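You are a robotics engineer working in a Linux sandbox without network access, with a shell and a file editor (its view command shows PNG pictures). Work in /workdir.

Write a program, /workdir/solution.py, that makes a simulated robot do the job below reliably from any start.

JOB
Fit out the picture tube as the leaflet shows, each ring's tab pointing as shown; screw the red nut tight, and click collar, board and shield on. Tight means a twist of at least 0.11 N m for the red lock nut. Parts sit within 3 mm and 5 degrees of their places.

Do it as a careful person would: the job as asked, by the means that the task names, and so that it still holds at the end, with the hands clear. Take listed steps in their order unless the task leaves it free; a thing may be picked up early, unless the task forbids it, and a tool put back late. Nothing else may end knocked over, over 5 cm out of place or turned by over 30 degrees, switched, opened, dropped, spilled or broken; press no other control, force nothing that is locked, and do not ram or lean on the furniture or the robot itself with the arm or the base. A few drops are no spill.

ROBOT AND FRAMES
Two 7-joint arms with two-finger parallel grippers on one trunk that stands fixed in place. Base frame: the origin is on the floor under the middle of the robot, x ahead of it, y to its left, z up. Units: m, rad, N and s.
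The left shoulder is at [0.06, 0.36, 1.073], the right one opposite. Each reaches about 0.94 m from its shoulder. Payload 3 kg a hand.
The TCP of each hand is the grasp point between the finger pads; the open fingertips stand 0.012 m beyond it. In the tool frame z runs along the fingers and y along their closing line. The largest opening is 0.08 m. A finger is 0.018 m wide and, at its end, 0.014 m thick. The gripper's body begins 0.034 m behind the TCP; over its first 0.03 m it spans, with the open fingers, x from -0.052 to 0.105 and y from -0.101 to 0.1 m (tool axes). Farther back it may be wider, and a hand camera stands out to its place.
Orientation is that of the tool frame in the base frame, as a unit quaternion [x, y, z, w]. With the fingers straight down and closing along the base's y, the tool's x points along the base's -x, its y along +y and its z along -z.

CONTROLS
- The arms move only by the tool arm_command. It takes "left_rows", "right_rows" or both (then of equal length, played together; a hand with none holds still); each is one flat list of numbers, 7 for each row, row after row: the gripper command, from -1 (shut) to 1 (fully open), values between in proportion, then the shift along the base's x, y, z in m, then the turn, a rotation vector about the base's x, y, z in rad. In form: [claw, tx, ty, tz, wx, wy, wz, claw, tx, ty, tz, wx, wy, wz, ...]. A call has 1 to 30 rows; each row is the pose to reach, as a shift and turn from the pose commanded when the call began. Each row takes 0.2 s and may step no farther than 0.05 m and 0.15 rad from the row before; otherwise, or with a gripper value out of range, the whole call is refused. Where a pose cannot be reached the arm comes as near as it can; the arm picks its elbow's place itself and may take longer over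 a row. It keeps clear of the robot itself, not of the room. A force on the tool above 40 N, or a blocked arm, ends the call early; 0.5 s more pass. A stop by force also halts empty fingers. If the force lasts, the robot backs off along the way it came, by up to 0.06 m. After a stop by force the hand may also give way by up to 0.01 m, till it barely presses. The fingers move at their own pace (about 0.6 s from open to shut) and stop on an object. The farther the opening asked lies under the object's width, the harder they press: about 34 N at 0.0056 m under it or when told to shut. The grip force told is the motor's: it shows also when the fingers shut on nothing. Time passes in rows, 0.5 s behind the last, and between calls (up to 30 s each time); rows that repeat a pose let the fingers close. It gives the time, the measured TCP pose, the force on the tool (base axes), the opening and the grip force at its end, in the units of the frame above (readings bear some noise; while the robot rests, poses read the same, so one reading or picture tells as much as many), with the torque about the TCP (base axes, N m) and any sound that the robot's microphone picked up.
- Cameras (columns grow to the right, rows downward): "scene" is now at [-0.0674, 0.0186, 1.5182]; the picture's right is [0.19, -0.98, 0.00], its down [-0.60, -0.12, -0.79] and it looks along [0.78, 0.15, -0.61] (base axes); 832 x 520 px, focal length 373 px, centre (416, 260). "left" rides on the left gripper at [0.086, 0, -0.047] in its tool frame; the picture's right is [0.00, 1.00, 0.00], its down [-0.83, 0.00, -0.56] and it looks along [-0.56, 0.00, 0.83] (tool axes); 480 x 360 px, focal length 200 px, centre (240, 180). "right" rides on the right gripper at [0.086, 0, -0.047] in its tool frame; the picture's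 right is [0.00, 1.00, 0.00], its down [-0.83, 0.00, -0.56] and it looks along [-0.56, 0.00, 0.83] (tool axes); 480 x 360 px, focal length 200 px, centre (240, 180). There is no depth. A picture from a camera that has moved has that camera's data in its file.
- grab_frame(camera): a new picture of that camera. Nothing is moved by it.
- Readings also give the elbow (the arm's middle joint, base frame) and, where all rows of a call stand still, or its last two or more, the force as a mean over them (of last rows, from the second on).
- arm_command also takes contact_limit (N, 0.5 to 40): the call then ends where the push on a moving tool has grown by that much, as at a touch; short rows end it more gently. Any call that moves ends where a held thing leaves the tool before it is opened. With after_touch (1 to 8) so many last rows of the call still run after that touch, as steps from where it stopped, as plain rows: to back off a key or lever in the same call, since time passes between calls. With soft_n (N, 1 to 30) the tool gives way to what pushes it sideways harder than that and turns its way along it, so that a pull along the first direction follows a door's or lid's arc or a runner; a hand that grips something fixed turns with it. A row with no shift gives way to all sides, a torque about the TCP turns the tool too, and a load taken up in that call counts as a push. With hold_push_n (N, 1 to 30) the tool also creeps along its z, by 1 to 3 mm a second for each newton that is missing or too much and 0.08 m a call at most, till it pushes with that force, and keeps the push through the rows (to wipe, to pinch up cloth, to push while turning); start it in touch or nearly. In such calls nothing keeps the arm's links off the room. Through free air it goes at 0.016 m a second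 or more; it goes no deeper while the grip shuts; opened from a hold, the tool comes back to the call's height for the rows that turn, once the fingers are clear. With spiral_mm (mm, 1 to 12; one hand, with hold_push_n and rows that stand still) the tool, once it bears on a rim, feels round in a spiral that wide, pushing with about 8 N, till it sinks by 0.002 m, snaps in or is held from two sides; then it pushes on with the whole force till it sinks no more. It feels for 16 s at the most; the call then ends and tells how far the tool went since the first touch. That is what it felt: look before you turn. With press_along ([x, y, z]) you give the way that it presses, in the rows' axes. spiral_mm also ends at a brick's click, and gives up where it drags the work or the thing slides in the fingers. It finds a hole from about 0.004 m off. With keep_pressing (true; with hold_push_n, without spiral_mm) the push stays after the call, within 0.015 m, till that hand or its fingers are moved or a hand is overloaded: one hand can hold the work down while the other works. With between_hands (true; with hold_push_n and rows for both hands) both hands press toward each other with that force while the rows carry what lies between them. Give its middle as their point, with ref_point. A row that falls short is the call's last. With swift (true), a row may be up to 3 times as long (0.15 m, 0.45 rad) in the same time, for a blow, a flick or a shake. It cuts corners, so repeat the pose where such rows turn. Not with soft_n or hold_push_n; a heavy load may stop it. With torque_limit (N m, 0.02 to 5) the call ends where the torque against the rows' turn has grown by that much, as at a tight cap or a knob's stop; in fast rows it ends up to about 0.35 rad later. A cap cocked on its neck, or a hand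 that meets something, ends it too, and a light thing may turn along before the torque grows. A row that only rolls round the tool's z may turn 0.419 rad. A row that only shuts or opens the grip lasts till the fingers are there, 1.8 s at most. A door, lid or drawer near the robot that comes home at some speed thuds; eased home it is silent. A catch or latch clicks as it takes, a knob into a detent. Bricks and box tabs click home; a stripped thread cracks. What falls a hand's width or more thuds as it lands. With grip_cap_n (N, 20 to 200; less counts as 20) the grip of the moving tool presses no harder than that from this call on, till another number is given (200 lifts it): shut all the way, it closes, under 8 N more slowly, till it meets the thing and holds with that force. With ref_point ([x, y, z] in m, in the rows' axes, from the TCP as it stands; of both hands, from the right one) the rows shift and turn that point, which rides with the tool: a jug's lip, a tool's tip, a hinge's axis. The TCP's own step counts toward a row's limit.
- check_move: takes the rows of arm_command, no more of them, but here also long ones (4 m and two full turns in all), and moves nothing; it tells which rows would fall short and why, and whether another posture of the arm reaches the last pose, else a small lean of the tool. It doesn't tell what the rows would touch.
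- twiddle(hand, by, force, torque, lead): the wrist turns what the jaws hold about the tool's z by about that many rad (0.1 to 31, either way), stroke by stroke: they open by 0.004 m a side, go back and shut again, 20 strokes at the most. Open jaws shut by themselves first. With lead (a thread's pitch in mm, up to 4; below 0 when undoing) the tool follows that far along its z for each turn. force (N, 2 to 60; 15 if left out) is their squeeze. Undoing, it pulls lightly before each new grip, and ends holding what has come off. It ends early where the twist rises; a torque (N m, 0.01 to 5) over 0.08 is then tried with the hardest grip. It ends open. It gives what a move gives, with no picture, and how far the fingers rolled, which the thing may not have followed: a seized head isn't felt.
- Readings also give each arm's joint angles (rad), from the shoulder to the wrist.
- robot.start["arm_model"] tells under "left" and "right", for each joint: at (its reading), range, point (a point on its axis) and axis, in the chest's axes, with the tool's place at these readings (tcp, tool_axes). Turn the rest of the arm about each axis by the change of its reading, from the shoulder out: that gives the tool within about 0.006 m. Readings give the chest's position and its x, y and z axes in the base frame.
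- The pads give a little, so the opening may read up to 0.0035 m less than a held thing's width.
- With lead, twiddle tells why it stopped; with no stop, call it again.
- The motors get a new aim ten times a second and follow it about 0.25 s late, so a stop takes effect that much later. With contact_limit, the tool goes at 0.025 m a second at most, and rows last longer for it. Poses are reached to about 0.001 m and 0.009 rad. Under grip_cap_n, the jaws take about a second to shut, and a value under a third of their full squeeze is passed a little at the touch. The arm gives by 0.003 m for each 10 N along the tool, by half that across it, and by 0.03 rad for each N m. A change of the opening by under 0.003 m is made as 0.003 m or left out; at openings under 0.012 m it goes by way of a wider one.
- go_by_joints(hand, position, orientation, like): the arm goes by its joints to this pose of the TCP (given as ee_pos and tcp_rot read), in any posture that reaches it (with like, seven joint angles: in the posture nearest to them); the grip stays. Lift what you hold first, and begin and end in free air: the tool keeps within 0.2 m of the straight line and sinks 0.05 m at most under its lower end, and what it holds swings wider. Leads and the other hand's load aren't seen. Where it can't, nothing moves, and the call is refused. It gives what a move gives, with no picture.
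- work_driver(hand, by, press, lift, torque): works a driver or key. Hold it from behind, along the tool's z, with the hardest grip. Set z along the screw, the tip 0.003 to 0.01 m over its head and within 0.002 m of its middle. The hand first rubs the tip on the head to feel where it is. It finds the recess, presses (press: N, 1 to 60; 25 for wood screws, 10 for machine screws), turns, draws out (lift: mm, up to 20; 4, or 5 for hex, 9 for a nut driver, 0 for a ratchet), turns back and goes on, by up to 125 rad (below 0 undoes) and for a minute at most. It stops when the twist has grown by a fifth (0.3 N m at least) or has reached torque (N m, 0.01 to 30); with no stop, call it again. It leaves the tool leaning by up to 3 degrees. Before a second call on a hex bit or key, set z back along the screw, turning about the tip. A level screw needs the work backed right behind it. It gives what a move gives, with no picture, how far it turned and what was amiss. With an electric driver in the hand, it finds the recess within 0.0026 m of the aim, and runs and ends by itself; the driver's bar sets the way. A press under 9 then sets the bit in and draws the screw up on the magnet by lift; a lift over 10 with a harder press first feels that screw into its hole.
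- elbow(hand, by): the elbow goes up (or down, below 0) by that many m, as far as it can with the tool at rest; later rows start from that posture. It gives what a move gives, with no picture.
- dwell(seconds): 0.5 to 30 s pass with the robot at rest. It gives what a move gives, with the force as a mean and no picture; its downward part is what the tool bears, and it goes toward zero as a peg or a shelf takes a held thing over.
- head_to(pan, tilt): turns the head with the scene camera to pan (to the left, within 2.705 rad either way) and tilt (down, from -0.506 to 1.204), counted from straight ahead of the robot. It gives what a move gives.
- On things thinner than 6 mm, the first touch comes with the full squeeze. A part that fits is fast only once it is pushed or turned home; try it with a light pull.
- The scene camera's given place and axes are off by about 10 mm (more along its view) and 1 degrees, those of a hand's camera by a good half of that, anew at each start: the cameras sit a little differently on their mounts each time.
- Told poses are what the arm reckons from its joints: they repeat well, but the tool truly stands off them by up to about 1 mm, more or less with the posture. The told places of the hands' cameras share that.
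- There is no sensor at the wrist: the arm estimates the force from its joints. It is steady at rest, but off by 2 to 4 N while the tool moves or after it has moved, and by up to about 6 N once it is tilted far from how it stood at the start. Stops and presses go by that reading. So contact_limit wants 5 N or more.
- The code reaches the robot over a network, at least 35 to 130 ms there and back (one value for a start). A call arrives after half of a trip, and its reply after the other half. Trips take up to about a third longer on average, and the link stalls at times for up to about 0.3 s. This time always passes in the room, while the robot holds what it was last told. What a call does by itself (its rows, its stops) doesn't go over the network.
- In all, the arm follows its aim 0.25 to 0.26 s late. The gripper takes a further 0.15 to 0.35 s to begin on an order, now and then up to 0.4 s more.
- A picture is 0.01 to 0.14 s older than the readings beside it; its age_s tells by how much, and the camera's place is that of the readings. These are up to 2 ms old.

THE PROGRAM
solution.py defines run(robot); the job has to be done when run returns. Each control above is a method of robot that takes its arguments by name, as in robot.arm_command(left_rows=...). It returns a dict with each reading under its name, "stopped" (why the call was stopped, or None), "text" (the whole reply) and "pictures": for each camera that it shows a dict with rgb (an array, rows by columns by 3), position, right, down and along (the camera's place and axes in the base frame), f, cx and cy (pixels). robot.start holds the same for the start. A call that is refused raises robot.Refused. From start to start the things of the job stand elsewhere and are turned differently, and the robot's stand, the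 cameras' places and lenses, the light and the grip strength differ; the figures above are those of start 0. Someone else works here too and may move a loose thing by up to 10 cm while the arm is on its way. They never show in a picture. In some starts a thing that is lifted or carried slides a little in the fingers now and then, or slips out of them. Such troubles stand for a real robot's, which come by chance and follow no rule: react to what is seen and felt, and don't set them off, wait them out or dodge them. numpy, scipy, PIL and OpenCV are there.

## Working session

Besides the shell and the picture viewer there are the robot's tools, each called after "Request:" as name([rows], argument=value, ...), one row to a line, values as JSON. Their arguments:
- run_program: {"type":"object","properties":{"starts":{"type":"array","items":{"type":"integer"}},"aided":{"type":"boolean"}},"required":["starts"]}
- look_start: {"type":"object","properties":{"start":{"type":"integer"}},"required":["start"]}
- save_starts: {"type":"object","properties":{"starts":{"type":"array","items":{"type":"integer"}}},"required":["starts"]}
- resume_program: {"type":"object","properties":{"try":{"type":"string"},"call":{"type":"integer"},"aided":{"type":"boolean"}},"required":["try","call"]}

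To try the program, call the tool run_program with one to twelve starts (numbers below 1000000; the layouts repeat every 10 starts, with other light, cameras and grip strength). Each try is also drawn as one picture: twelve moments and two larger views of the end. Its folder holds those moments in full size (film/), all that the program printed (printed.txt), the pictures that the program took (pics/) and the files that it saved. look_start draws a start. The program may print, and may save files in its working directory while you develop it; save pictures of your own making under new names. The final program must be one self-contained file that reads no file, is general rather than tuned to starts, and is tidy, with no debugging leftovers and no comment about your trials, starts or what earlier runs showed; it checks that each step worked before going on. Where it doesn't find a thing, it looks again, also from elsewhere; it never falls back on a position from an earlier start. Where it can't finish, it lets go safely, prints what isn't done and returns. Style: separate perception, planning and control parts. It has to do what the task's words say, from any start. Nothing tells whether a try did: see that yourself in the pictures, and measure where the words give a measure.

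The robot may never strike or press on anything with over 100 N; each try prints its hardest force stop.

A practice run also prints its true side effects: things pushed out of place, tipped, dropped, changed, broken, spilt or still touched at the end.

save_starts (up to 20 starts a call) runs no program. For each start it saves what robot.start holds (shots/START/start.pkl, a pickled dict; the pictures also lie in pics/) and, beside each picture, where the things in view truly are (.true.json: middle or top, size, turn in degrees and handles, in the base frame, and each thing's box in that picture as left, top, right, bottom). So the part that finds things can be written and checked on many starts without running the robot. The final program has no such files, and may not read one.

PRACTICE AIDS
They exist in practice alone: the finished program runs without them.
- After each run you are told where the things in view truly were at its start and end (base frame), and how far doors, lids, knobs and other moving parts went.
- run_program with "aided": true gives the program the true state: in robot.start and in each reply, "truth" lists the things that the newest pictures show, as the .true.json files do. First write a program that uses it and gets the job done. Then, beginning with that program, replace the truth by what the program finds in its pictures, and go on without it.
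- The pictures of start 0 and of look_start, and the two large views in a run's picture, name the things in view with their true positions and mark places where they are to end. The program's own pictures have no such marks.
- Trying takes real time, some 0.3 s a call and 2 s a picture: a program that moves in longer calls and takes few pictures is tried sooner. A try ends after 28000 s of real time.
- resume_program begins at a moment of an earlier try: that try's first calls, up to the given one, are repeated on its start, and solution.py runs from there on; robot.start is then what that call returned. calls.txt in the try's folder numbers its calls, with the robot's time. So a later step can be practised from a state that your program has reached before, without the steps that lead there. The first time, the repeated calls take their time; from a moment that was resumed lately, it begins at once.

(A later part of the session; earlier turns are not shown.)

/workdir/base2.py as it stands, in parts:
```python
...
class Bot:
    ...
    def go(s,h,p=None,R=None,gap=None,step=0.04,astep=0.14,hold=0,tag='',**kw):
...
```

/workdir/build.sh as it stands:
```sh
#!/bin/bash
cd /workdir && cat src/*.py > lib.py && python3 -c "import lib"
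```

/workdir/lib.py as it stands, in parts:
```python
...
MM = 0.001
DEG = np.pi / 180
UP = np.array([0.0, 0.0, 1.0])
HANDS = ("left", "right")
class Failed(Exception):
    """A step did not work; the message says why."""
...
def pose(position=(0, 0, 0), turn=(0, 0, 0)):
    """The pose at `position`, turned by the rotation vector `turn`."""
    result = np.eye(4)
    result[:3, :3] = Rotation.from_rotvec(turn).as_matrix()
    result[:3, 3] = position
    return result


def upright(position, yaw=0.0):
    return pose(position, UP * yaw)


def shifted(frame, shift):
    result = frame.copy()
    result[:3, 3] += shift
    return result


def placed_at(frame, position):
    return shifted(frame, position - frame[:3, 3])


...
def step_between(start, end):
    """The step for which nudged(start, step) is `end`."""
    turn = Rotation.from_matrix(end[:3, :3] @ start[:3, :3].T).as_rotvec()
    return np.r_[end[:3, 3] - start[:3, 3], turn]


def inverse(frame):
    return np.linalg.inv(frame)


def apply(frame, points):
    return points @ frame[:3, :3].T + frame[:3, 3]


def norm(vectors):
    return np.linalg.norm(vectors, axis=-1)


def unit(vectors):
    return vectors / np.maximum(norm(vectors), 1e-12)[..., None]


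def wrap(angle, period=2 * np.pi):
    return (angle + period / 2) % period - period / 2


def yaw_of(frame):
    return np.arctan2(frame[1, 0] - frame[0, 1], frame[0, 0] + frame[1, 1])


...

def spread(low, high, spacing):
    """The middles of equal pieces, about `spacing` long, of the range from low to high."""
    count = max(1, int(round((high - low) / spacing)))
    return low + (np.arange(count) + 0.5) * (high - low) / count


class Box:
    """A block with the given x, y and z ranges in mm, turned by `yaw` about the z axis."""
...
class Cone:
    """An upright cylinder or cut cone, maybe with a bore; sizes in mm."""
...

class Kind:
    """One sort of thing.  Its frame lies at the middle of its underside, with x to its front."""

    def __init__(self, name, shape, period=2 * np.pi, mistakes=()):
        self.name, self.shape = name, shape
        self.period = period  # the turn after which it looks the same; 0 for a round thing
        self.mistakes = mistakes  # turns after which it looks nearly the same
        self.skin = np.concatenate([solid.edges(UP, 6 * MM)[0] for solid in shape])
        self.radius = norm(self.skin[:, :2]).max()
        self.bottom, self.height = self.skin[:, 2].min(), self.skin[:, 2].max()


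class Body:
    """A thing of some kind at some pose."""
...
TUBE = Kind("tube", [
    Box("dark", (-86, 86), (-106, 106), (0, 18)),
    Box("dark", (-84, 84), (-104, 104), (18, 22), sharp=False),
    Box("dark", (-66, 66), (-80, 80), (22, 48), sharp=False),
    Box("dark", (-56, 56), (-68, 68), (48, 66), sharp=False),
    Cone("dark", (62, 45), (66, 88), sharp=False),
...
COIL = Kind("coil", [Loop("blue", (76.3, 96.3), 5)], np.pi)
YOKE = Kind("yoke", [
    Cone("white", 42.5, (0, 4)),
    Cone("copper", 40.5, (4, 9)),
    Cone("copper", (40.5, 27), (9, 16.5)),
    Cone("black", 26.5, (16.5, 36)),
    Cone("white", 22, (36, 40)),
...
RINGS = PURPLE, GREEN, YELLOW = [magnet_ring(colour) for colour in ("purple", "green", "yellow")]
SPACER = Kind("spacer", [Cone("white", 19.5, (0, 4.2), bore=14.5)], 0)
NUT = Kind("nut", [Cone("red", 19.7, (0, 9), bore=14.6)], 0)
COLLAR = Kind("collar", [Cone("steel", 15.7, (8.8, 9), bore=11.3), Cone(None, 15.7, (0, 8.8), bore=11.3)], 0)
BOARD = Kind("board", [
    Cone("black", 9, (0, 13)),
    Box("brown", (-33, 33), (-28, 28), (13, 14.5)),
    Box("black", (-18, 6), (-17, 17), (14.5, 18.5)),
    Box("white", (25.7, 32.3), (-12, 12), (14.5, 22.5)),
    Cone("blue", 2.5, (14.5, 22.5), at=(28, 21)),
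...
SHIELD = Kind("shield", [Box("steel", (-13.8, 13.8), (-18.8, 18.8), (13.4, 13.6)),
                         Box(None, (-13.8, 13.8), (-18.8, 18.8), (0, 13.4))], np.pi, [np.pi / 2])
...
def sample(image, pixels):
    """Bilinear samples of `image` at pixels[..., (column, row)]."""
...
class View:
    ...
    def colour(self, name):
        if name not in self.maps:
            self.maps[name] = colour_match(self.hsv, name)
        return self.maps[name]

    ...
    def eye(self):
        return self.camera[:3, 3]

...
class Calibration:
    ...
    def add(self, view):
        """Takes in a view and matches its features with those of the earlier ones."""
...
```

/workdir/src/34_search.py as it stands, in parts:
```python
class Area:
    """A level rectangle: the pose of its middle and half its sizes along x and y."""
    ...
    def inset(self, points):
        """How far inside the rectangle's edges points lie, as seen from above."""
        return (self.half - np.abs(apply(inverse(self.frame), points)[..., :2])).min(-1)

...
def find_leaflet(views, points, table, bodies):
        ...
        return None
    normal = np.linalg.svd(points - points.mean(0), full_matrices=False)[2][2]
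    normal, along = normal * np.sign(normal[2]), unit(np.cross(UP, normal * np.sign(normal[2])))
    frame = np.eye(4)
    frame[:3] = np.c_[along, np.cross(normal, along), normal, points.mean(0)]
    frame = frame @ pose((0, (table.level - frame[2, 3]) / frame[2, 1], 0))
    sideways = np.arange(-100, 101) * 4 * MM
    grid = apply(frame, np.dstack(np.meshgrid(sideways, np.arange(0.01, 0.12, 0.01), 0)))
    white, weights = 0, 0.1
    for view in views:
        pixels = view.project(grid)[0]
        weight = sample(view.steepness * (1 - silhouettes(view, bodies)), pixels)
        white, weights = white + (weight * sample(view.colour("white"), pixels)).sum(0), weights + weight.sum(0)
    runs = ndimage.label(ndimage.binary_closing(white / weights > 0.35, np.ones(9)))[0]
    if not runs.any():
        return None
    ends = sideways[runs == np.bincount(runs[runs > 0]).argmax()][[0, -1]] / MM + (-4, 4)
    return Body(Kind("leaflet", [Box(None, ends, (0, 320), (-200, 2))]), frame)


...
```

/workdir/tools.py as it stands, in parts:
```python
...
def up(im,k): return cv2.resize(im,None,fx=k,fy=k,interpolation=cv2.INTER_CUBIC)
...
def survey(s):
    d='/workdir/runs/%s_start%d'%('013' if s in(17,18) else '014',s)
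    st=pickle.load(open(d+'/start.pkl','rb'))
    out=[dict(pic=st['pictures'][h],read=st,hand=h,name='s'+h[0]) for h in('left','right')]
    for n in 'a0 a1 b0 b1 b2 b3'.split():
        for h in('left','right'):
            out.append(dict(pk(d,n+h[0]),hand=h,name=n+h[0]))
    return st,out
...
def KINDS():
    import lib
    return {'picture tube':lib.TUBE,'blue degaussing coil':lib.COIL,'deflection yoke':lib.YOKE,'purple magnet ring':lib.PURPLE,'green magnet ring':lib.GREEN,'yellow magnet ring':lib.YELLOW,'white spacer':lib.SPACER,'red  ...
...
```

View /workdir/v/a.png

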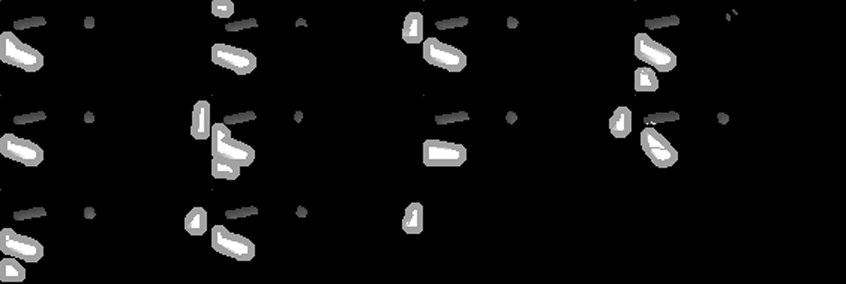

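```bash
cd /workdir && python3 - <<'E'
p='src/34_search.py'; s=open(p).read()
s=s.replace('''    white, weights = 0, 0.1
''','''    paper, weights = 0, 0.1
''').replace('''        white, weights = white + (weight * sample(view.colour("white"), pixels)).sum(0), weights + weight.sum(0)
    runs = ndimage.label(ndimage.binary_closing(white / weights > 0.35, np.ones(9)))[0]''','''        paper, weights = paper + (weight * (1 - sample(view.colour("wood"), pixels))).sum(0), weights + weight.sum(0)
    runs = ndimage.label((paper / weights > 0.6) & (table.inset(grid[0]) > 0))[0]''').replace("/ MM + (-4, 4)","/ MM")
open(p,'w').write(s)
p='src/10_geometry.py'; s=open(p).read()
s=s.replace('''class Kind:''','''class Moved:
    """A solid put at another pose."""

    def __init__(self, solid, frame):
        self.colour, self.sharp = solid.colour, solid.sharp
        self.solid, self.frame, self.back = solid, frame, inverse(frame)

    def distance(self, points):
        return self.solid.distance(apply(self.back, points))

    def hit(self, origins, rays):
        return self.solid.hit(apply(self.back, origins), rays @ self.frame[:3, :3])

    def edges(self, eye, spacing):
        points, directions = self.solid.edges(apply(self.back, eye), spacing)
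        return apply(self.frame, points), directions @ self.back[:3, :3]


class Kind:''')
s=s.replace('''def shifted(frame, shift):
    result = frame.copy()
    result[:3, 3] += shift
    return result
''','''def shifted(frame, shift):
    result = frame.copy()
    result[..., :3, 3] += shift
    return result


def raised(frame, height):
    return shifted(frame, np.multiply.outer(height, UP))
''')
s=s.replace('''def spread(''','''def tool_pose(position, yaw=0.0, lean=(0.0, 0.0)):
    """A hand that points down with its camera toward -x, leant about x and y, then turned by `yaw`."""
    return upright(position, yaw) @ pose(turn=(*lean, 0)) @ pose(turn=(0, np.pi, 0))


def yaw_and_lean(tool):
    """The arguments with which tool_pose gives the orientation of `tool`."""
    hand = tool @ pose(turn=(0, np.pi, 0))
    yaw = yaw_of(hand)
    return yaw, Rotation.from_matrix((upright((0, 0, 0), -yaw) @ hand)[:3, :3]).as_rotvec()[:2]


def spread(''')
open(p,'w').write(s)
p='src/20_parts.py'; s=open(p).read()
s=s[:s.index('TRAY = ')]+'''POSTS = Kind("posts", [Cone("black", radius, z, at=(x, y)) for x in (14, -54) for y in (-100, -33.3, 33.3, 100)
                       for radius, z in ((16, (8, 16)), (14, (16, 18.5)))])
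TRAY = Kind("ring board", [Box(None, (-92.5, 92.5), (-135, 135), (0, 8)), *POSTS.shape], np.pi)

# The leaflet: each part with its place in the tube's frame, in the order of fitting.
LEAFLET = [(kind, upright(np.array([x, 0, z]) * MM, yaw * DEG)) for kind, x, z, yaw in (
    (COIL, 0, 22, 0), (YOKE, 0, 104, 0),
    (PURPLE, 0, 144, -90), (SPACER, 0, 148.2, 0),
    (GREEN, 0, 152.4, 0), (SPACER, 0, 156.6, 0),
    (YELLOW, 0, 160.8, 90), (SPACER, 0, 165, 0),
    (NUT, 0, 169.2, 0), (COLLAR, 0, 180, 0), (BOARD, 0, 205, 0), (SHIELD, -6, 219.7, 0))]
CLICKING = (COLLAR, BOARD, SHIELD)
SLEEVE_TOP = 180 * MM  # over the table, with the yoke in place
THREAD_START = 174 * MM  # where the nut's underside meets the thread
LOWEST_OVER_NECK = 183.5 * MM  # the lowest tool point at which the palm clears the neck
FINGERTIP = 12.4 * MM  # beyond the tool point


'''
open(p,'w').write(s)
E
cat > src/40_scene.py <<'E'
class Part(Body):
    """A thing of the job.  `views` holds the views taken of it where it now lies."""

    def __init__(self, kind, seat=None):
        super().__init__(kind, None)
        self.seat, self.lost, self.views = seat, True, []


class Scene:
    """What is known of the table and of all that is on it."""

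    def __init__(self, table):
        self.table, self.clutter, self.fixtures = table, None, []
        self.tube, self.tray = Part(TUBE), Part(TRAY)
        self.parts = [Part(kind, seat) for kind, seat in LEAFLET]
        self.loose = list(self.parts)

    @property
    def things(self):
        return [self.tube, *self.loose, self.tray]

    def others(self, *without):
        return [thing for thing in self.things if thing.frame is not None and thing not in without]

    def seat_of(self, part):
        return self.tube.frame @ part.seat

    def mount(self, part):
        """From now on the part counts as a piece of the tube."""
        self.loose.remove(part)
        shape = self.tube.kind.shape + [Moved(solid, part.seat) for solid in part.kind.shape]
        self.tube.kind = Kind(TUBE.name, shape, TUBE.period, TUBE.mistakes)

    def floor(self, points):
        """The level of the table or the ring board under each point."""
        on_tray = self.tray.frame is not None and Area(self.tray.frame, TRAY.shape[0].high[:2]).inset(points) > -MM
        return self.table.level + TRAY.shape[0].high[2] * on_tray

    def distance(self, points, without=None, reach=0.1):
        """The distance of points from all but the floor; beyond `reach`, a lower bound of it.

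        Walls are assumed behind the table and a little beyond its ends.  Till the things on it
        are mapped, the whole table counts as covered.
        """
        local = apply(inverse(self.table.frame), points)
        distances = np.minimum(self.table.half[0] - local[:, 0], self.table.half[1] + 0.23 - np.abs(local[:, 1]))
        if self.clutter is None:
            return np.minimum(distances, np.maximum(local[:, 2] - 0.24, -self.table.inset(points)))
        bodies = self.others(without, self.tray) + self.fixtures
        if self.tray.frame is not None:
            bodies.append(Body(POSTS, self.tray.frame))
        return np.min([distances, self.clutter.distance(points), *(body.distance(points, reach) for body in bodies)], 0)


E
cat > src/50_kinematics.py <<'E'
# ======================================================================================
# Planning
# ======================================================================================

def hand_spheres():
    """Spheres that fill the hand and wrist: x, y, z, radius (tool frame) and the finger they ride on."""
    spheres = [(0, 0, z, radius, 0) for z, radius in ((-135, 52), (-170, 52), (-203, 60), (-237, 58))]
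    spheres += [(87, 0, -49, 22, 0), (78, 0, -76, 18, 0), (50, 0, -90, 16, 0), (0, 68, -122, 25, 0), (0, -68, -122, 25, 0)]
    spheres += [(-44, y, z, 9, 0) for y in (-11, 11) for z in (-52, -73)] + [(-30, 0, -56, 12, 0)]
    for y in np.linspace(-96, 96, 17):
        spheres += [(x, y, -40, 6, 0) for x in (-14, 0, 14)]
    for y in np.linspace(-86, 86, 9):
        spheres += [(x * side, y, z, 17, 0) for x, z in ((10, -58), (16, -83)) for side in (-1, 1)]
    for side in (-1, 1):
        spheres += [(x, side * y, z, 0, side) for x in (-9, 0, 9) for y in (0, 7, 14) for z in (FINGERTIP / MM, 3)]
        spheres += [(0, side * 10, -6, 10, side), (0, side * 14, -16, 12, side), (0, side * 15, -27, 12, side)]
    return np.array(spheres) * [MM, MM, MM, MM, 1]


class Chain:
    """The kinematics and the bulk of one arm, with its elbow up."""

    HAND = hand_spheres()
    # Spheres of the forearm: how far back from the wrist, how far to the inner side, radius.
    FOREARM = np.array([(0, 0, 56), (0, 40, 56), (0, 76, 56), (45, 90, 42), (90, 85, 40), (135, 68, 42),
                        (180, 35, 55), (230, 0, 62), (290, 0, 62)]) * MM
    RADII = np.r_[HAND[:, 3], FOREARM[:, 2], 0.11]
    FREE = [0, 1, 3, 4, 5, 6]

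    def __init__(self, model, chest):
        self.at, self.anchors = np.array(model["at"]), apply(chest, np.array(model["point"]))
        self.axes = unit(np.array(model["axis"])) @ chest[:3, :3].T
        self.tool = chest @ pose(model["tcp"], Rotation.from_matrix(np.transpose(model["tool_axes"])).as_rotvec())
        self.shoulder = self.anchors[0]
        self.inward = -np.sign(model["point"][0][1])
        self.low, self.high = np.array(model["range"]).T + [[0.3], [-0.3]]
        self.low[3], self.low[5] = 0.65, 0.3  # short of the stretched elbow and the straight wrist

    def forward(self, joints):
        """Tool poses, and points on and directions of the joint axes, for rows of joint angles."""
        moved, anchors, axes = np.eye(4)[None], [], []
        for anchor, axis, angles in zip(self.anchors, self.axes, (joints - self.at).T):
            turn = np.tile(np.eye(4), (len(joints), 1, 1))
            turn[:, :3, :3] = Rotation.from_rotvec(np.outer(angles, axis)).as_matrix()
            turn[:, :3, 3] = anchor - turn[:, :3, :3] @ anchor
            moved = moved @ turn
            anchors.append(moved[:, :3, :3] @ anchor + moved[:, :3, 3])
            axes.append(moved[:, :3, :3] @ axis)
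        return moved @ self.tool, np.stack(anchors, 1), np.stack(axes, 1)

    def bearing(self, points):
        return np.arctan2(points[..., 1] - self.shoulder[1], points[..., 0] - self.shoulder[0])

    def solve(self, tools):
        """Joint angles for tool poses, and how awkward they are (infinite where out of reach)."""
        joints = np.tile([0.0, 0.4, 0.0, 1.4, 0.0, 1.2, 0.0], (len(tools), 1))
        joints[:, 0] = self.bearing(tools[:, :3, 3] - 0.2 * tools[:, :3, 2]) * self.axes[0, 2]
        now, _, axes = self.forward(joints)
        roll = now[:, :3, :3].transpose(0, 2, 1) @ tools[:, :3, :3]
        joints[:, 6] = np.arctan2(roll[:, 1, 0] - roll[:, 0, 1], roll[:, 0, 0] + roll[:, 1, 1])
        joints[:, 6] *= (axes[:, 6] * now[:, :3, 2]).sum(1)
        for _ in range(10):
            now, anchors, axes = self.forward(joints)
            turn = Rotation.from_matrix(tools[:, :3, :3] @ now[:, :3, :3].transpose(0, 2, 1), ).as_rotvec()
            miss = np.c_[tools[:, :3, 3] - now[:, :3, 3], 0.3 * turn]
            slopes = np.dstack([np.cross(axes, now[:, None, :3, 3] - anchors), 0.3 * axes])[:, self.FREE]
            step = np.linalg.solve(slopes @ slopes.transpose(0, 2, 1) + 2e-5 * np.eye(6), slopes @ miss[..., None])[..., 0]
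            joints[:, self.FREE] += step / np.maximum(np.abs(step).max(1, keepdims=True) / 0.6, 1)
            joints[:, 3] = np.maximum(joints[:, 3], self.low[3] - 0.05)
        middle = (self.low[6] + self.high[6]) / 2
        joints[:, 6] = middle + wrap(joints[:, 6] - middle)
        room = np.minimum(joints - self.low, self.high - joints)
        strain = (np.maximum(1 - room / 0.45, 0) ** 2).sum(1)
        return joints, np.where((norm(miss) < MM) & (room.min(1) > 0), strain, np.inf)

    def spheres(self, joints, gaps):
        """The middles of the spheres with the RADII, for rows of joint angles and finger gaps."""
        tools, anchors, axes = self.forward(joints)
        hand = self.HAND[:, :3] + np.multiply.outer(np.broadcast_to(gaps, len(joints)) / 2, np.outer(self.HAND[:, 4], (0, 1, 0)))
        hand = hand @ tools[:, :3, :3].transpose(0, 2, 1) + tools[:, None, :3, 3]
        back = axes[:, 4] * np.sign((axes[:, 4] * (anchors[:, 3] - anchors[:, 4])).sum(1, keepdims=True))
        forearm = anchors[:, None, 4] + self.FOREARM[:, :2] @ np.stack([back, self.inward * axes[:, 5]], 1)
        return np.concatenate([hand, forearm, anchors[:, None, 3]], 1)


E
cat > src/52_grasps.py <<'E'
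class Grasp:
    """A way to hold a part.

    The pads meet it at `site`, `depth` beyond the tool point (both in mm), the camera lies
    opposite to the bearing `yaw`, and the hand leans by `lean` about the closing line.
    """

    def __init__(self, site, yaw, lean, depth, width, cost=0.0):
        self.site, self.yaw, self.lean, self.width = np.array(site) * MM, yaw * DEG, lean * DEG, width * MM
        self.tool = tool_pose(self.site, self.yaw, (0, self.lean)) @ pose((0, 0, -depth * MM))
        self.opening = min(self.width + 14 * MM, 80 * MM)
        self.cost = cost + (lean / 25) ** 2


def round_grasps(kind, height, depths, width, leans):
    """Grasps from all sides but that of a tab; the first of the depths is the best."""
    yaws = [yaw for yaw in range(0, 360, 15) if kind not in RINGS or abs(wrap(yaw, 180)) <= 45]
    return [Grasp((0, 0, height), yaw, lean, depth, width, 0.5 * rank)
            for yaw in yaws for lean in leans for rank, depth in enumerate(depths)]


def flat_grasps(height, depths, sizes, offsets, leans):
    """Grasps across either side of a rectangle, at its middle or off it."""
    return [Grasp(np.r_[offset * np.array([np.cos(yaw * DEG), np.sin(yaw * DEG)]), height], yaw, lean, depth,
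                  sizes[1 - yaw // 90 % 2], 0.5 * rank + abs(offset) / 15 + 0.3 * (sizes[yaw // 90 % 2] < max(sizes)))
            for yaw in (0, 90, 180, 270) for offset in offsets for lean in leans for rank, depth in enumerate(depths)]


def coil_grasps():
    """Grasps across the wire, off the middle of a side so that the palm passes the neck."""
    bearings = np.array([(side + offset) for side in (0, 180) for offset in (-36, -30, 30, 36)]) * DEG
    return [Grasp(point / MM, np.arctan2(way[1], way[0]) / DEG + flip, lean, 7.8, 10)
            for point, way in zip(*COIL.shape[0].line(bearings)) for flip in (0, 180) for lean in (0,)]


@functools.lru_cache(maxsize=None)
def grasps_for(kind, fitting):
    """The grasps with which a kind of part can be fitted, or else those that can shift it."""
    steep = (0, -15, 15, -25, 25, -35, 35, -42, 42, -49, 49)
    slight = (0, -10, 10, -18, 18, -25, 25, -32, 32)
    if kind is COIL:
        return coil_grasps()
    if kind is YOKE and fitting:
        grasps = round_grasps(kind, 70, (7, 10.5), 28.6, (0, -10, 10))
        return [grasp for grasp in grasps if abs(wrap(grasp.yaw - np.pi)) < 50 * DEG]
    if kind is YOKE:
        return round_grasps(kind, 66, (4,), 28.6, steep)
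    if kind is BOARD:
        return flat_grasps(13.75, (3, 6), (66, 56), (0,) if fitting else (0, -12, 12, -20, 20), (0,) if fitting else steep)
    if kind is SHIELD:
        return flat_grasps(9, (6, 8.5), (27.6, 37.6), (0,), (0,) if fitting else slight)
    if kind is COLLAR:
        return round_grasps(kind, 4.5, (9, 10.5), 31.4, slight[:5] if fitting else slight)
    if kind is NUT:
        return round_grasps(kind, 4.5, (7, 9), 39.4, slight)
    return round_grasps(kind, 2.1, (9.4, 10.6), 2 * kind.shape[0].radii[0] / MM, slight)


E
cat > src/54_planner.py <<'E'
class Transfer:
    """A plan to take a part with an arm and a grasp, and to bring it to the pose `goal`."""

    def __init__(self, arm, grasp, goal, cost):
        self.arm, self.grasp, self.goal, self.cost = arm, grasp, goal, cost


def line(start, end, step=0.04, winding=0):
    """The rows from one tool pose to another; `winding` adds full turns to the shortest way round."""
    (yaw, lean), (end_yaw, end_lean) = yaw_and_lean(start), yaw_and_lean(end)
    shift, turn = end[:3, 3] - start[:3, 3], wrap(end_yaw - yaw) + 2 * np.pi * winding
    count = int(max(norm(shift) / step, np.hypot(1.05 * turn, norm(end_lean - lean)) / 0.14)) + 1
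    return [tool_pose(start[:3, 3] + k * shift, yaw + k * turn, lean + k * (end_lean - lean))
            for k in np.arange(1, count + 1) / count]


class Planner:
    """Chooses grasps, viewpoints and ways that keep the arms in reach and clear of the scene."""

    def __init__(self, scene, arms):
        self.scene, self.arms = scene, arms

    def clearances(self, centres, radii, without=None):
        """For each row of spheres, how far each sphere stays over the floor and from all else."""
        points = centres.reshape(-1, 3)
        over = (points[:, 2] - self.scene.floor(points)).reshape(centres.shape[:2]) - radii
        apart = self.scene.distance(points, without, np.tile(radii, len(centres)) + 0.03)
        return over, apart.reshape(centres.shape[:2]) - radii

    def rate(self, arm, tools, gaps, without=None, lifts=(0.0, 0.05), costs=0.0, most=150):
        """The cost of each tool pose with the way up from it; infinite if out of reach or in collision.

        Only the `most` poses that are easiest to reach are looked at closely.
        """
        tools = np.asarray(tools)
        costs, gaps = np.array(np.broadcast_to(costs, len(tools))), np.broadcast_to(gaps, len(tools))
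        costs[norm(tools[:, :3, 3] - 0.2 * tools[:, :3, 2] - arm.chain.shoulder) > 0.82] = np.inf
        wanted = np.where(Chain.RADII > 0.02, 20 * MM, 7 * MM)
        for lift in lifts:
            chosen = np.flatnonzero(np.isfinite(costs))
            if len(chosen):
                joints, strain = arm.chain.solve(raised(tools[chosen], lift))
                costs[chosen] += strain / len(lifts)
                best = np.argsort(costs[chosen])[:most]
                costs[np.delete(chosen, best)] = np.inf
                chosen, joints = chosen[best], joints[best]
                over, apart = self.clearances(arm.chain.spheres(joints, gaps[chosen]), Chain.RADII, without)
                crowding = 3 * np.maximum(1 - apart / wanted, 0).max(1) ** 2
                clear = (apart.min(1) > 0.7 * MM) & ((over - 3 * MM * (Chain.RADII > 0)).min(1) > -0.3 * MM)
                costs[chosen] += np.where(clear, crowding, np.inf)
        return costs

    def resting(self, part):
        """A part's pose, lifted out of the floor if it was seen slightly too low."""
        skin = apply(part.frame, part.kind.skin)
        return raised(part.frame, np.clip((self.scene.floor(skin) - skin[:, 2]).max(), 0, 4 * MM))

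    def release_pose(self, kind, goal, grasp_tool):
        """The tool pose at which a part bound for its seat `goal` is let go."""
        tool = goal @ grasp_tool
        lowest = self.scene.tube.frame[2, 3] + (0.085 if kind is COIL else LOWEST_OVER_NECK)
        if kind is NUT:
            tool = raised(tool, self.scene.tube.frame[2, 3] + THREAD_START - goal[2, 3])
        return raised(tool, max(lowest - tool[2, 3], 0))

    def hover_height(self, kind, seat):
        """How far over its seat a part is lined up."""
        top = self.scene.tube.frame[2, 3] + self.scene.tube.kind.height
        return top - seat[2, 3] + {COIL: 0.055, YOKE: 0.02}.get(kind, 0.012)

    def _transfers(self, part, frame, goals, fitting, goal_costs=0.0, avoid=()):
        """The possible transfers of a part from `frame` to one of the `goals`, best first."""
        found = []
        for arm in self.arms:
            grasps = [grasp for grasp in grasps_for(part.kind, fitting)]
            costs = self.rate(arm, [frame @ grasp.tool for grasp in grasps], [grasp.opening for grasp in grasps],
                              part, costs=[grasp.cost + 2 * avoid.count(grasp) for grasp in grasps], most=400)
            best = [i for i in np.argsort(costs)[:60 if fitting else 14] if np.isfinite(costs[i])]
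            pairs = list(itertools.product([grasps[i] for i in best], goals))
            if not pairs:
                continue
            costs = np.add.outer(costs[best] + 0.4 * arm.parked, np.broadcast_to(goal_costs, len(goals))).ravel()
            costs += [0.15 * abs(wrap(yaw_of(goal) - yaw_of(frame))) for _, goal in pairs]
            tools = [self.release_pose(part.kind, goal, grasp.tool) if fitting else goal @ grasp.tool for grasp, goal in pairs]
            lift = self.hover_height(part.kind, goals[0]) if fitting else 0.05
            lift -= tools[0][2, 3] - (goals[0] @ pairs[0][0].tool)[2, 3]
            gaps = [grasp.width + 6 * MM if fitting else grasp.opening for grasp, _ in pairs]
            costs = self.rate(arm, tools, gaps, part, (0.0, lift), costs, most=300)
            found += [Transfer(arm, *pair, cost) for pair, cost in zip(pairs, costs) if np.isfinite(cost)]
        return sorted(found, key=lambda transfer: transfer.cost)

    def fitting(self, part, frame=None, avoid=()):
        """The best transfer of a part straight to its seat, or None."""
        turns = np.arange(0, 2 * np.pi - 0.01, part.kind.period or 20 * DEG)
        goals = [self.scene.seat_of(part) @ upright((0, 0, 0), turn) for turn in turns]
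        transfers = self._transfers(part, self.resting(part) if frame is None else frame, goals, True, avoid=avoid)
        return transfers[0] if transfers else None

    def free_spots(self, part):
        """Level poses on the table or the ring board with room for a part, and their costs."""
        table, radius = self.scene.table, part.kind.radius
        grid = itertools.product(*(spread(-half, half, 0.015) for half in table.half), [0])
        points = apply(table.frame, np.array(list(grid)))
        points = points[(table.inset(points) > radius + 0.02) & (apply(inverse(table.frame), points)[:, 0] < 0.06 - radius)]
        points[:, 2] = self.scene.floor(points)
        rim = [self.scene.floor(points + (radius + 3 * MM) * np.array([np.cos(a), np.sin(a), 0])) for a in np.arange(8) * np.pi / 4]
        room = self.scene.distance(points + 8 * MM * UP, part) - radius
        usable = (np.abs(rim - points[:, 2]).max(0) < MM) & (room > 6 * MM)
        fitter = min(self.arms, key=lambda arm: norm(self.scene.tube.frame[:3, 3] - arm.chain.shoulder))
        stretch = norm(points[:, :2] - fitter.chain.shoulder[:2])
        costs = (2 * np.maximum(1 - room / 0.05, 0) ** 2 + 2 * norm(points - part.frame[:3, 3])
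                 + 40 * np.maximum(stretch - 0.74, 0) + np.where(usable & (stretch < 0.79), 0, np.inf))
        return points, costs

    def shifting(self, part, avoid=()):
        """The best transfer of a part to a free spot from where it can be fitted, or None."""
        points, costs = self.free_spots(part)
        goals, goal_costs = [], []
        while len(goals) < 200 and np.isfinite(costs.min()):
            best = costs.argmin()
            for turn in np.arange(12) * 30 * DEG:
                goals.append(upright(points[best] + MM * UP, yaw_of(part.frame) + turn))
                goal_costs.append(costs[best])
            costs = np.where(norm(points - points[best]) < 0.035, np.inf, costs)
        tried = []
        for transfer in self._transfers(part, self.resting(part), goals, False, goal_costs, avoid):
            if len(tried) < 12 and not any(transfer.goal is goal for goal in tried):
                tried.append(transfer.goal)
                if self.fitting(part, transfer.goal):
                    return transfer
        return None

    def viewpoint(self, arm, point, distance, bearing, pitch):
        """A tool pose from which the camera sees a point, as near as may be to the wish.

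        The camera is to look along `bearing`, `pitch` away from straight down.
        """
        camera = inverse(arm.tool) @ arm.camera
        changes = np.array(list(itertools.product(np.arange(-6, 6) * 30, (-10, 0, 12, 24), (1, 1.2, 1.45, 1.75))))
        tools = []
        for turn, flatter, farther in changes:
            tool = tool_pose(point, bearing + turn * DEG, (0, np.arccos(camera[2, 2]) - pitch - flatter * DEG))
            tools.append(tool @ pose(-camera[:3, 3] - distance * farther * camera[:3, 2]))
        costs = np.abs(changes[:, 0]) / 40 + np.abs(changes[:, 1]) / 25 + 3 * (changes[:, 2] - 1)
        costs = self.rate(arm, tools, arm.gap, arm.load, (-0.015, 0.02), costs, most=200)
        return tools[costs.argmin()] if np.isfinite(costs.min()) else None

    def _load_points(self, arm):
        """Points of the held part in the tool frame, also as they would hang if it drooped."""
        if arm.load is None:
            return np.zeros((0, 3))
        skin = arm.load.kind.skin
        points = apply(arm.grip, skin[::len(skin) // 50 + 1])
        return np.r_[points, points + np.outer(0.25 * norm(points[:, :2]), UP)]

    def _way_cost(self, arm, tools):
        """The cost of a way (the first pose is its start); infinite if it is blocked."""
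        tools = np.array(tools)
        joints, strain = arm.chain.solve(tools)
        if np.isinf(strain[3:]).any() or np.abs(np.diff(joints, axis=0)).max() > 0.7:
            return np.inf
        load = self._load_points(arm)
        centres = np.concatenate([arm.chain.spheres(joints, max(arm.gap, arm.opening)),
                                  load @ tools[:, :3, :3].transpose(0, 2, 1) + tools[:, None, :3, 3]], 1)
        radii = np.r_[Chain.RADII, np.zeros(len(load))]
        clear = np.minimum(*self.clearances(centres, radii, arm.load)).min(1)
        for other in self.arms:
            if other is not arm:
                theirs = other.chain.spheres(other.joints[None], other.gap)[0]
                apart = norm(centres[:, radii > 0.01, None] - theirs[Chain.RADII > 0.01]) - Chain.RADII[Chain.RADII > 0.01]
                clear = np.minimum(clear, (apart.min(2) - radii[radii > 0.01]).min(1) - 0.02)
        if clear.min() < min(8 * MM, clear[0] - MM, clear[-1] - MM):
            return np.inf
        return len(tools) + 12 * (np.maximum(1 - clear / 0.03, 0) ** 2).sum() + 0.5 * strain[3:].sum()

    def _lifted(self, arm, tool, level):
        """A tool pose raised to a level, and drawn in toward the shoulder till it is in easy reach."""
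        inward = unit((arm.chain.shoulder - tool[:3, 3]) * [1, 1, 0])
        tools = np.array([shifted(tool, max(level - tool[2, 3], 0) * UP + inward * k) for k in np.arange(0, 0.2, 0.02)])
        return tools[np.argmin(arm.chain.solve(tools)[1] + 0.3 * np.arange(len(tools)))]

    def way(self, arm, goal):
        """Rows that take an arm from where it is to a tool pose through free air."""
        start = arm.aim
        joints = arm.chain.solve(np.array([start, goal]))[0]
        turn = wrap(yaw_and_lean(goal)[0] - yaw_and_lean(start)[0])
        needed = np.diff(joints[:, 0] - joints[:, 6])[0] * arm.chain.axes[0, 2]
        winding = round((needed - turn) / (2 * np.pi))
        best, best_cost = None, np.inf
        for pull, height in itertools.product((0.0, 0.1), (0.0, 0.12, 0.2, 0.27, 0.33, 0.39)):
            ends = [self._lifted(arm, tool, self.scene.table.level + height) for tool in (start, goal)]
            inner = [shifted(tool, pull * unit((arm.chain.shoulder - tool[:3, 3]) * [1, 1, 0])) for tool in ends]
            for stops in ([start, ends[0], inner[0], inner[1], ends[1], goal],):
                rows = []
                for leg, (first, second) in enumerate(zip(stops, stops[1:])):
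                    if leg == 2 or norm(step_between(first, second)) > 1e-6:
                        rows += line(first, second, winding=winding * (leg == 2))
                if len(rows) < best_cost:
                    cost = self._way_cost(arm, [start, *rows])
                    if cost < best_cost:
                        best, best_cost = rows, cost
        if best is None:
            raise Failed(f"the {arm.hand} arm has no free way")
        return best


E
./build.sh; cat > t.py <<'E'
from tools import *
import lib,time,sys
from lib import *
from scipy.spatial.transform import Rotation
np.set_printoptions(precision=3,suppress=True,linewidth=200)
N={k.name:k for k in KINDS().values()}
class A:
    def __init__(s,st,h):
        s.hand=h; s.chain=Chain(st['arm_model'][h],pose(st['chest position'])); s.parked=False; s.load=None; s.gap=s.opening=0.08
        s.park()
    def park(s): s.put(tool_pose(np.r_[s.chain.shoulder[:2]+[0.34,0],1.19]))
    def put(s,T): s.aim=s.tool=T; s.joints=s.chain.solve(T[None])[0][0]
for s in map(int,sys.argv[1:]):
    st,_=survey(s); tab,bodies,cl,lf=pickle.load(open(f'v/full{s}.pkl','rb'))
    tab.frame[2,3]=0.86
    sc=Scene(tab); sc.clutter=cl; sc.fixtures=[lf]; B=list(bodies)
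    for t in sc.things:
        i=[n for n,_ in B].index(t.kind.name); t.frame=B.pop(i)[1]
    sc.tube.frame[2,3]=0.86
    arms=[A(st,h) for h in HANDS]; pl=Planner(sc,arms); out=[]; t0=time.time(); rows=0
    def sim(p,t,fit):
        global rows
        a=t.arm
        for o in arms:
            if o is not a: o.park(); o.parked=True
        a.parked=False; a.gap=a.opening=t.grasp.opening
        T=p.frame@t.grasp.tool
        try: rows+=len(pl.way(a,raised(T,0.08)))
        except Failed: out.append('NOWAY1')
        a.put(raised(T,0.09 if p.kind is COIL else 0.05)); a.load=p; a.grip=inverse(t.grasp.tool); a.gap=a.opening=t.grasp.width
        G=raised(t.goal@t.grasp.tool,pl.hover_height(p.kind,t.goal) if fit else 0.04)
        try: rows+=len(pl.way(a,G))
        except Failed: out.append('NOWAY2')
        a.put(raised(G,0.02)); a.load=None; p.frame=t.goal
    for p in list(sc.parts):
        t=pl.fitting(p)
        if t is None:
            r=pl.shifting(p)
            if r is None: out.append(p.kind.name+' NONE'); sc.mount(p); continue
            out.append('[%s%d/%.1f@%.2f,%.2f]'%(r.arm.hand[0],round(r.grasp.lean/DEG),r.cost,*r.goal[:2,3])); sim(p,r,False); t=pl.fitting(p)
        out.append('%s:%s%d/%.1f'%(p.kind.name[:3],t.arm.hand[0],round(t.grasp.lean/DEG),t.cost)); sim(p,t,True); sc.mount(p)
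    print(s,round(time.time()-t0),rows,' '.join(out))
E
cp t.py t_plan.py; export OMP_NUM_THREADS=1 OPENBLAS_NUM_THREADS=1; python3 t.py 10 11
```

```text
10 7 239 coil NONE yoke NONE pur:l-18/1.4 spa:l25/1.9 gre:l18/1.2 spa:l18/1.3 yel:l18/1.4 spa:l18/1.3 [r0/1.3@0.64,-0.06] nut:l0/1.7 col:l-18/3.8 board NONE shield NONE
11 6 319 coil NONE yoke NONE pur:l18/1.4 spa:l18/1.3 gre:l18/1.1 spa:l18/1.5 yel:l18/1.3 spa:l18/1.3 nut:r32/3.7 col:l-10/3.4 boa:l0/0.3 [l-10/1.5@0.63,-0.03] shi:l0/1.1
```

```bash
cd /workdir && sed -n '1,/^    arms=/p' t_plan.py > t.py && cat >> t.py <<'E'
    def why(a,tools,gap,p):
        tools=np.array(tools); j,sn=a.chain.solve(tools); ov,ap=pl.clearances(a.chain.spheres(j,gap),Chain.RADII,p)
        ok=np.isfinite(sn); print('    n',len(tools),'ik',ok.sum(),end=' ')
        if ok.any():
            ov,ap=ov[ok],ap[ok]; m=np.minimum(ov.min(1),ap.min(1)); i=m.argmax(); k=ap[i].argmin()
            print('floor %.1f apart %.1f'%(ov[i].min()*1000,ap[i].min()*1000),k,Chain.HAND[min(k,len(Chain.HAND)-1)],end='')
        print()
    for p in sc.parts:
        if p.kind in (COIL,YOKE,BOARD,SHIELD):
            for fit in (True,False):
                G=grasps_for(p.kind,fit); print(p.kind.name,fit,p.frame[:3,3])
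                a=arms[0] if fit or p.kind is not SHIELD else arms[1]
                why(a,[pl.resting(p)@g.tool for g in G],G[0].opening,p)
                if fit: why(a,[pl.release_pose(p.kind,sc.seat_of(p),g.tool) for g in G],G[0].width+0.006,p)
                else: print('    spots',np.isfinite(pl.free_spots(p)[1]).sum())
E
python3 t.py 10
```

```text
coil True [0.703 0.434 0.86 ]
    n 16 ik 16 floor 0.5 apart 11.9 145 [ 0.     0.015 -0.027  0.012  1.   ]
    n 16 ik 8 floor 72.6 apart -2.7 0 [ 0.     0.    -0.135  0.052  0.   ]
coil False [0.703 0.434 0.86 ]
    n 16 ik 16 floor 0.5 apart 11.9 145 [ 0.     0.015 -0.027  0.012  1.   ]
    spots 0
yoke True [0.664 0.473 0.869]
    n 42 ik 42 floor 72.7 apart 47.0 100 [ 0.016  0.086 -0.083  0.017  0.   ]
    n 42 ik 42 floor 169.7 apart 0.3 141 [ 0.     0.014 -0.016  0.012  1.   ]
yoke False [0.664 0.473 0.869]
    n 264 ik 185 floor 58.7 apart 49.5 144 [ 0.     0.015 -0.027  0.012  1.   ]
    spots 63
board True [0.962 0.205 0.86 ]
    n 8 ik 0 
    n 8 ik 6 floor 212.3 apart 14.3 128 [0.    0.    0.012 0.    1.   ]
board False [0.962 0.205 0.86 ]
    n 440 ik 0 
    spots 31
shield True [ 0.721 -0.285  0.86 ]
    n 8 ik 0 
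    n 8 ik 6 floor 224.7 apart 19.1 113 [ 0.009  0.     0.012  0.    -1.   ]
shield False [ 0.721 -0.285  0.86 ]
    n 72 ik 52 floor 3.3 apart 23.4 141 [ 0.     0.014 -0.016  0.012  1.   ]
    spots 152
```

```bash
cd /workdir && sed -n '1,/^    arms=/p' t_plan.py > t.py && cat >> t.py <<'E'
    P=apply(sc.tube.frame,np.array([[0.03,0,0.2],[0.076,0.044,0.22],[-0.076,0.044,0.22],[0.076,-0.044,0.22]]))
    print(cl.distance(P),lf.distance(P),sc.tube.distance(P),sc.distance(P)); print(np.argwhere(cl.grid[25]<0).min(0),np.argwhere(cl.grid[25]<0).max(0))
    for so in TUBE.shape: print(so.distance(apply(inverse(sc.tube.frame),P)))
E
python3 t.py 10
```

```text
[0.313 0.375 0.269 0.35 ] [0.245 0.284 0.156 0.305] [0.011 0.046 0.046 0.046] [0.011 0.046 0.046 0.046]
[111  13] [139  39]
[0.182 0.202 0.202 0.202]
[0.178 0.198 0.198 0.198]
[0.152 0.172 0.172 0.172]
[0.134 0.155 0.155 0.155]
[0.112 0.136 0.136 0.136]
[0.098 0.124 0.124 0.124]
[0.083 0.116 0.116 0.116]
[0.071 0.113 0.113 0.113]
[0.019 0.078 0.078 0.078]
[0.011 0.046 0.046 0.046]
[0.026 0.083 0.083 0.083]
[0.096 0.126 0.162 0.126]
[0.139 0.186 0.142 0.186]
[0.108 0.145 0.126 0.162]
[0.108 0.162 0.145 0.145]
```

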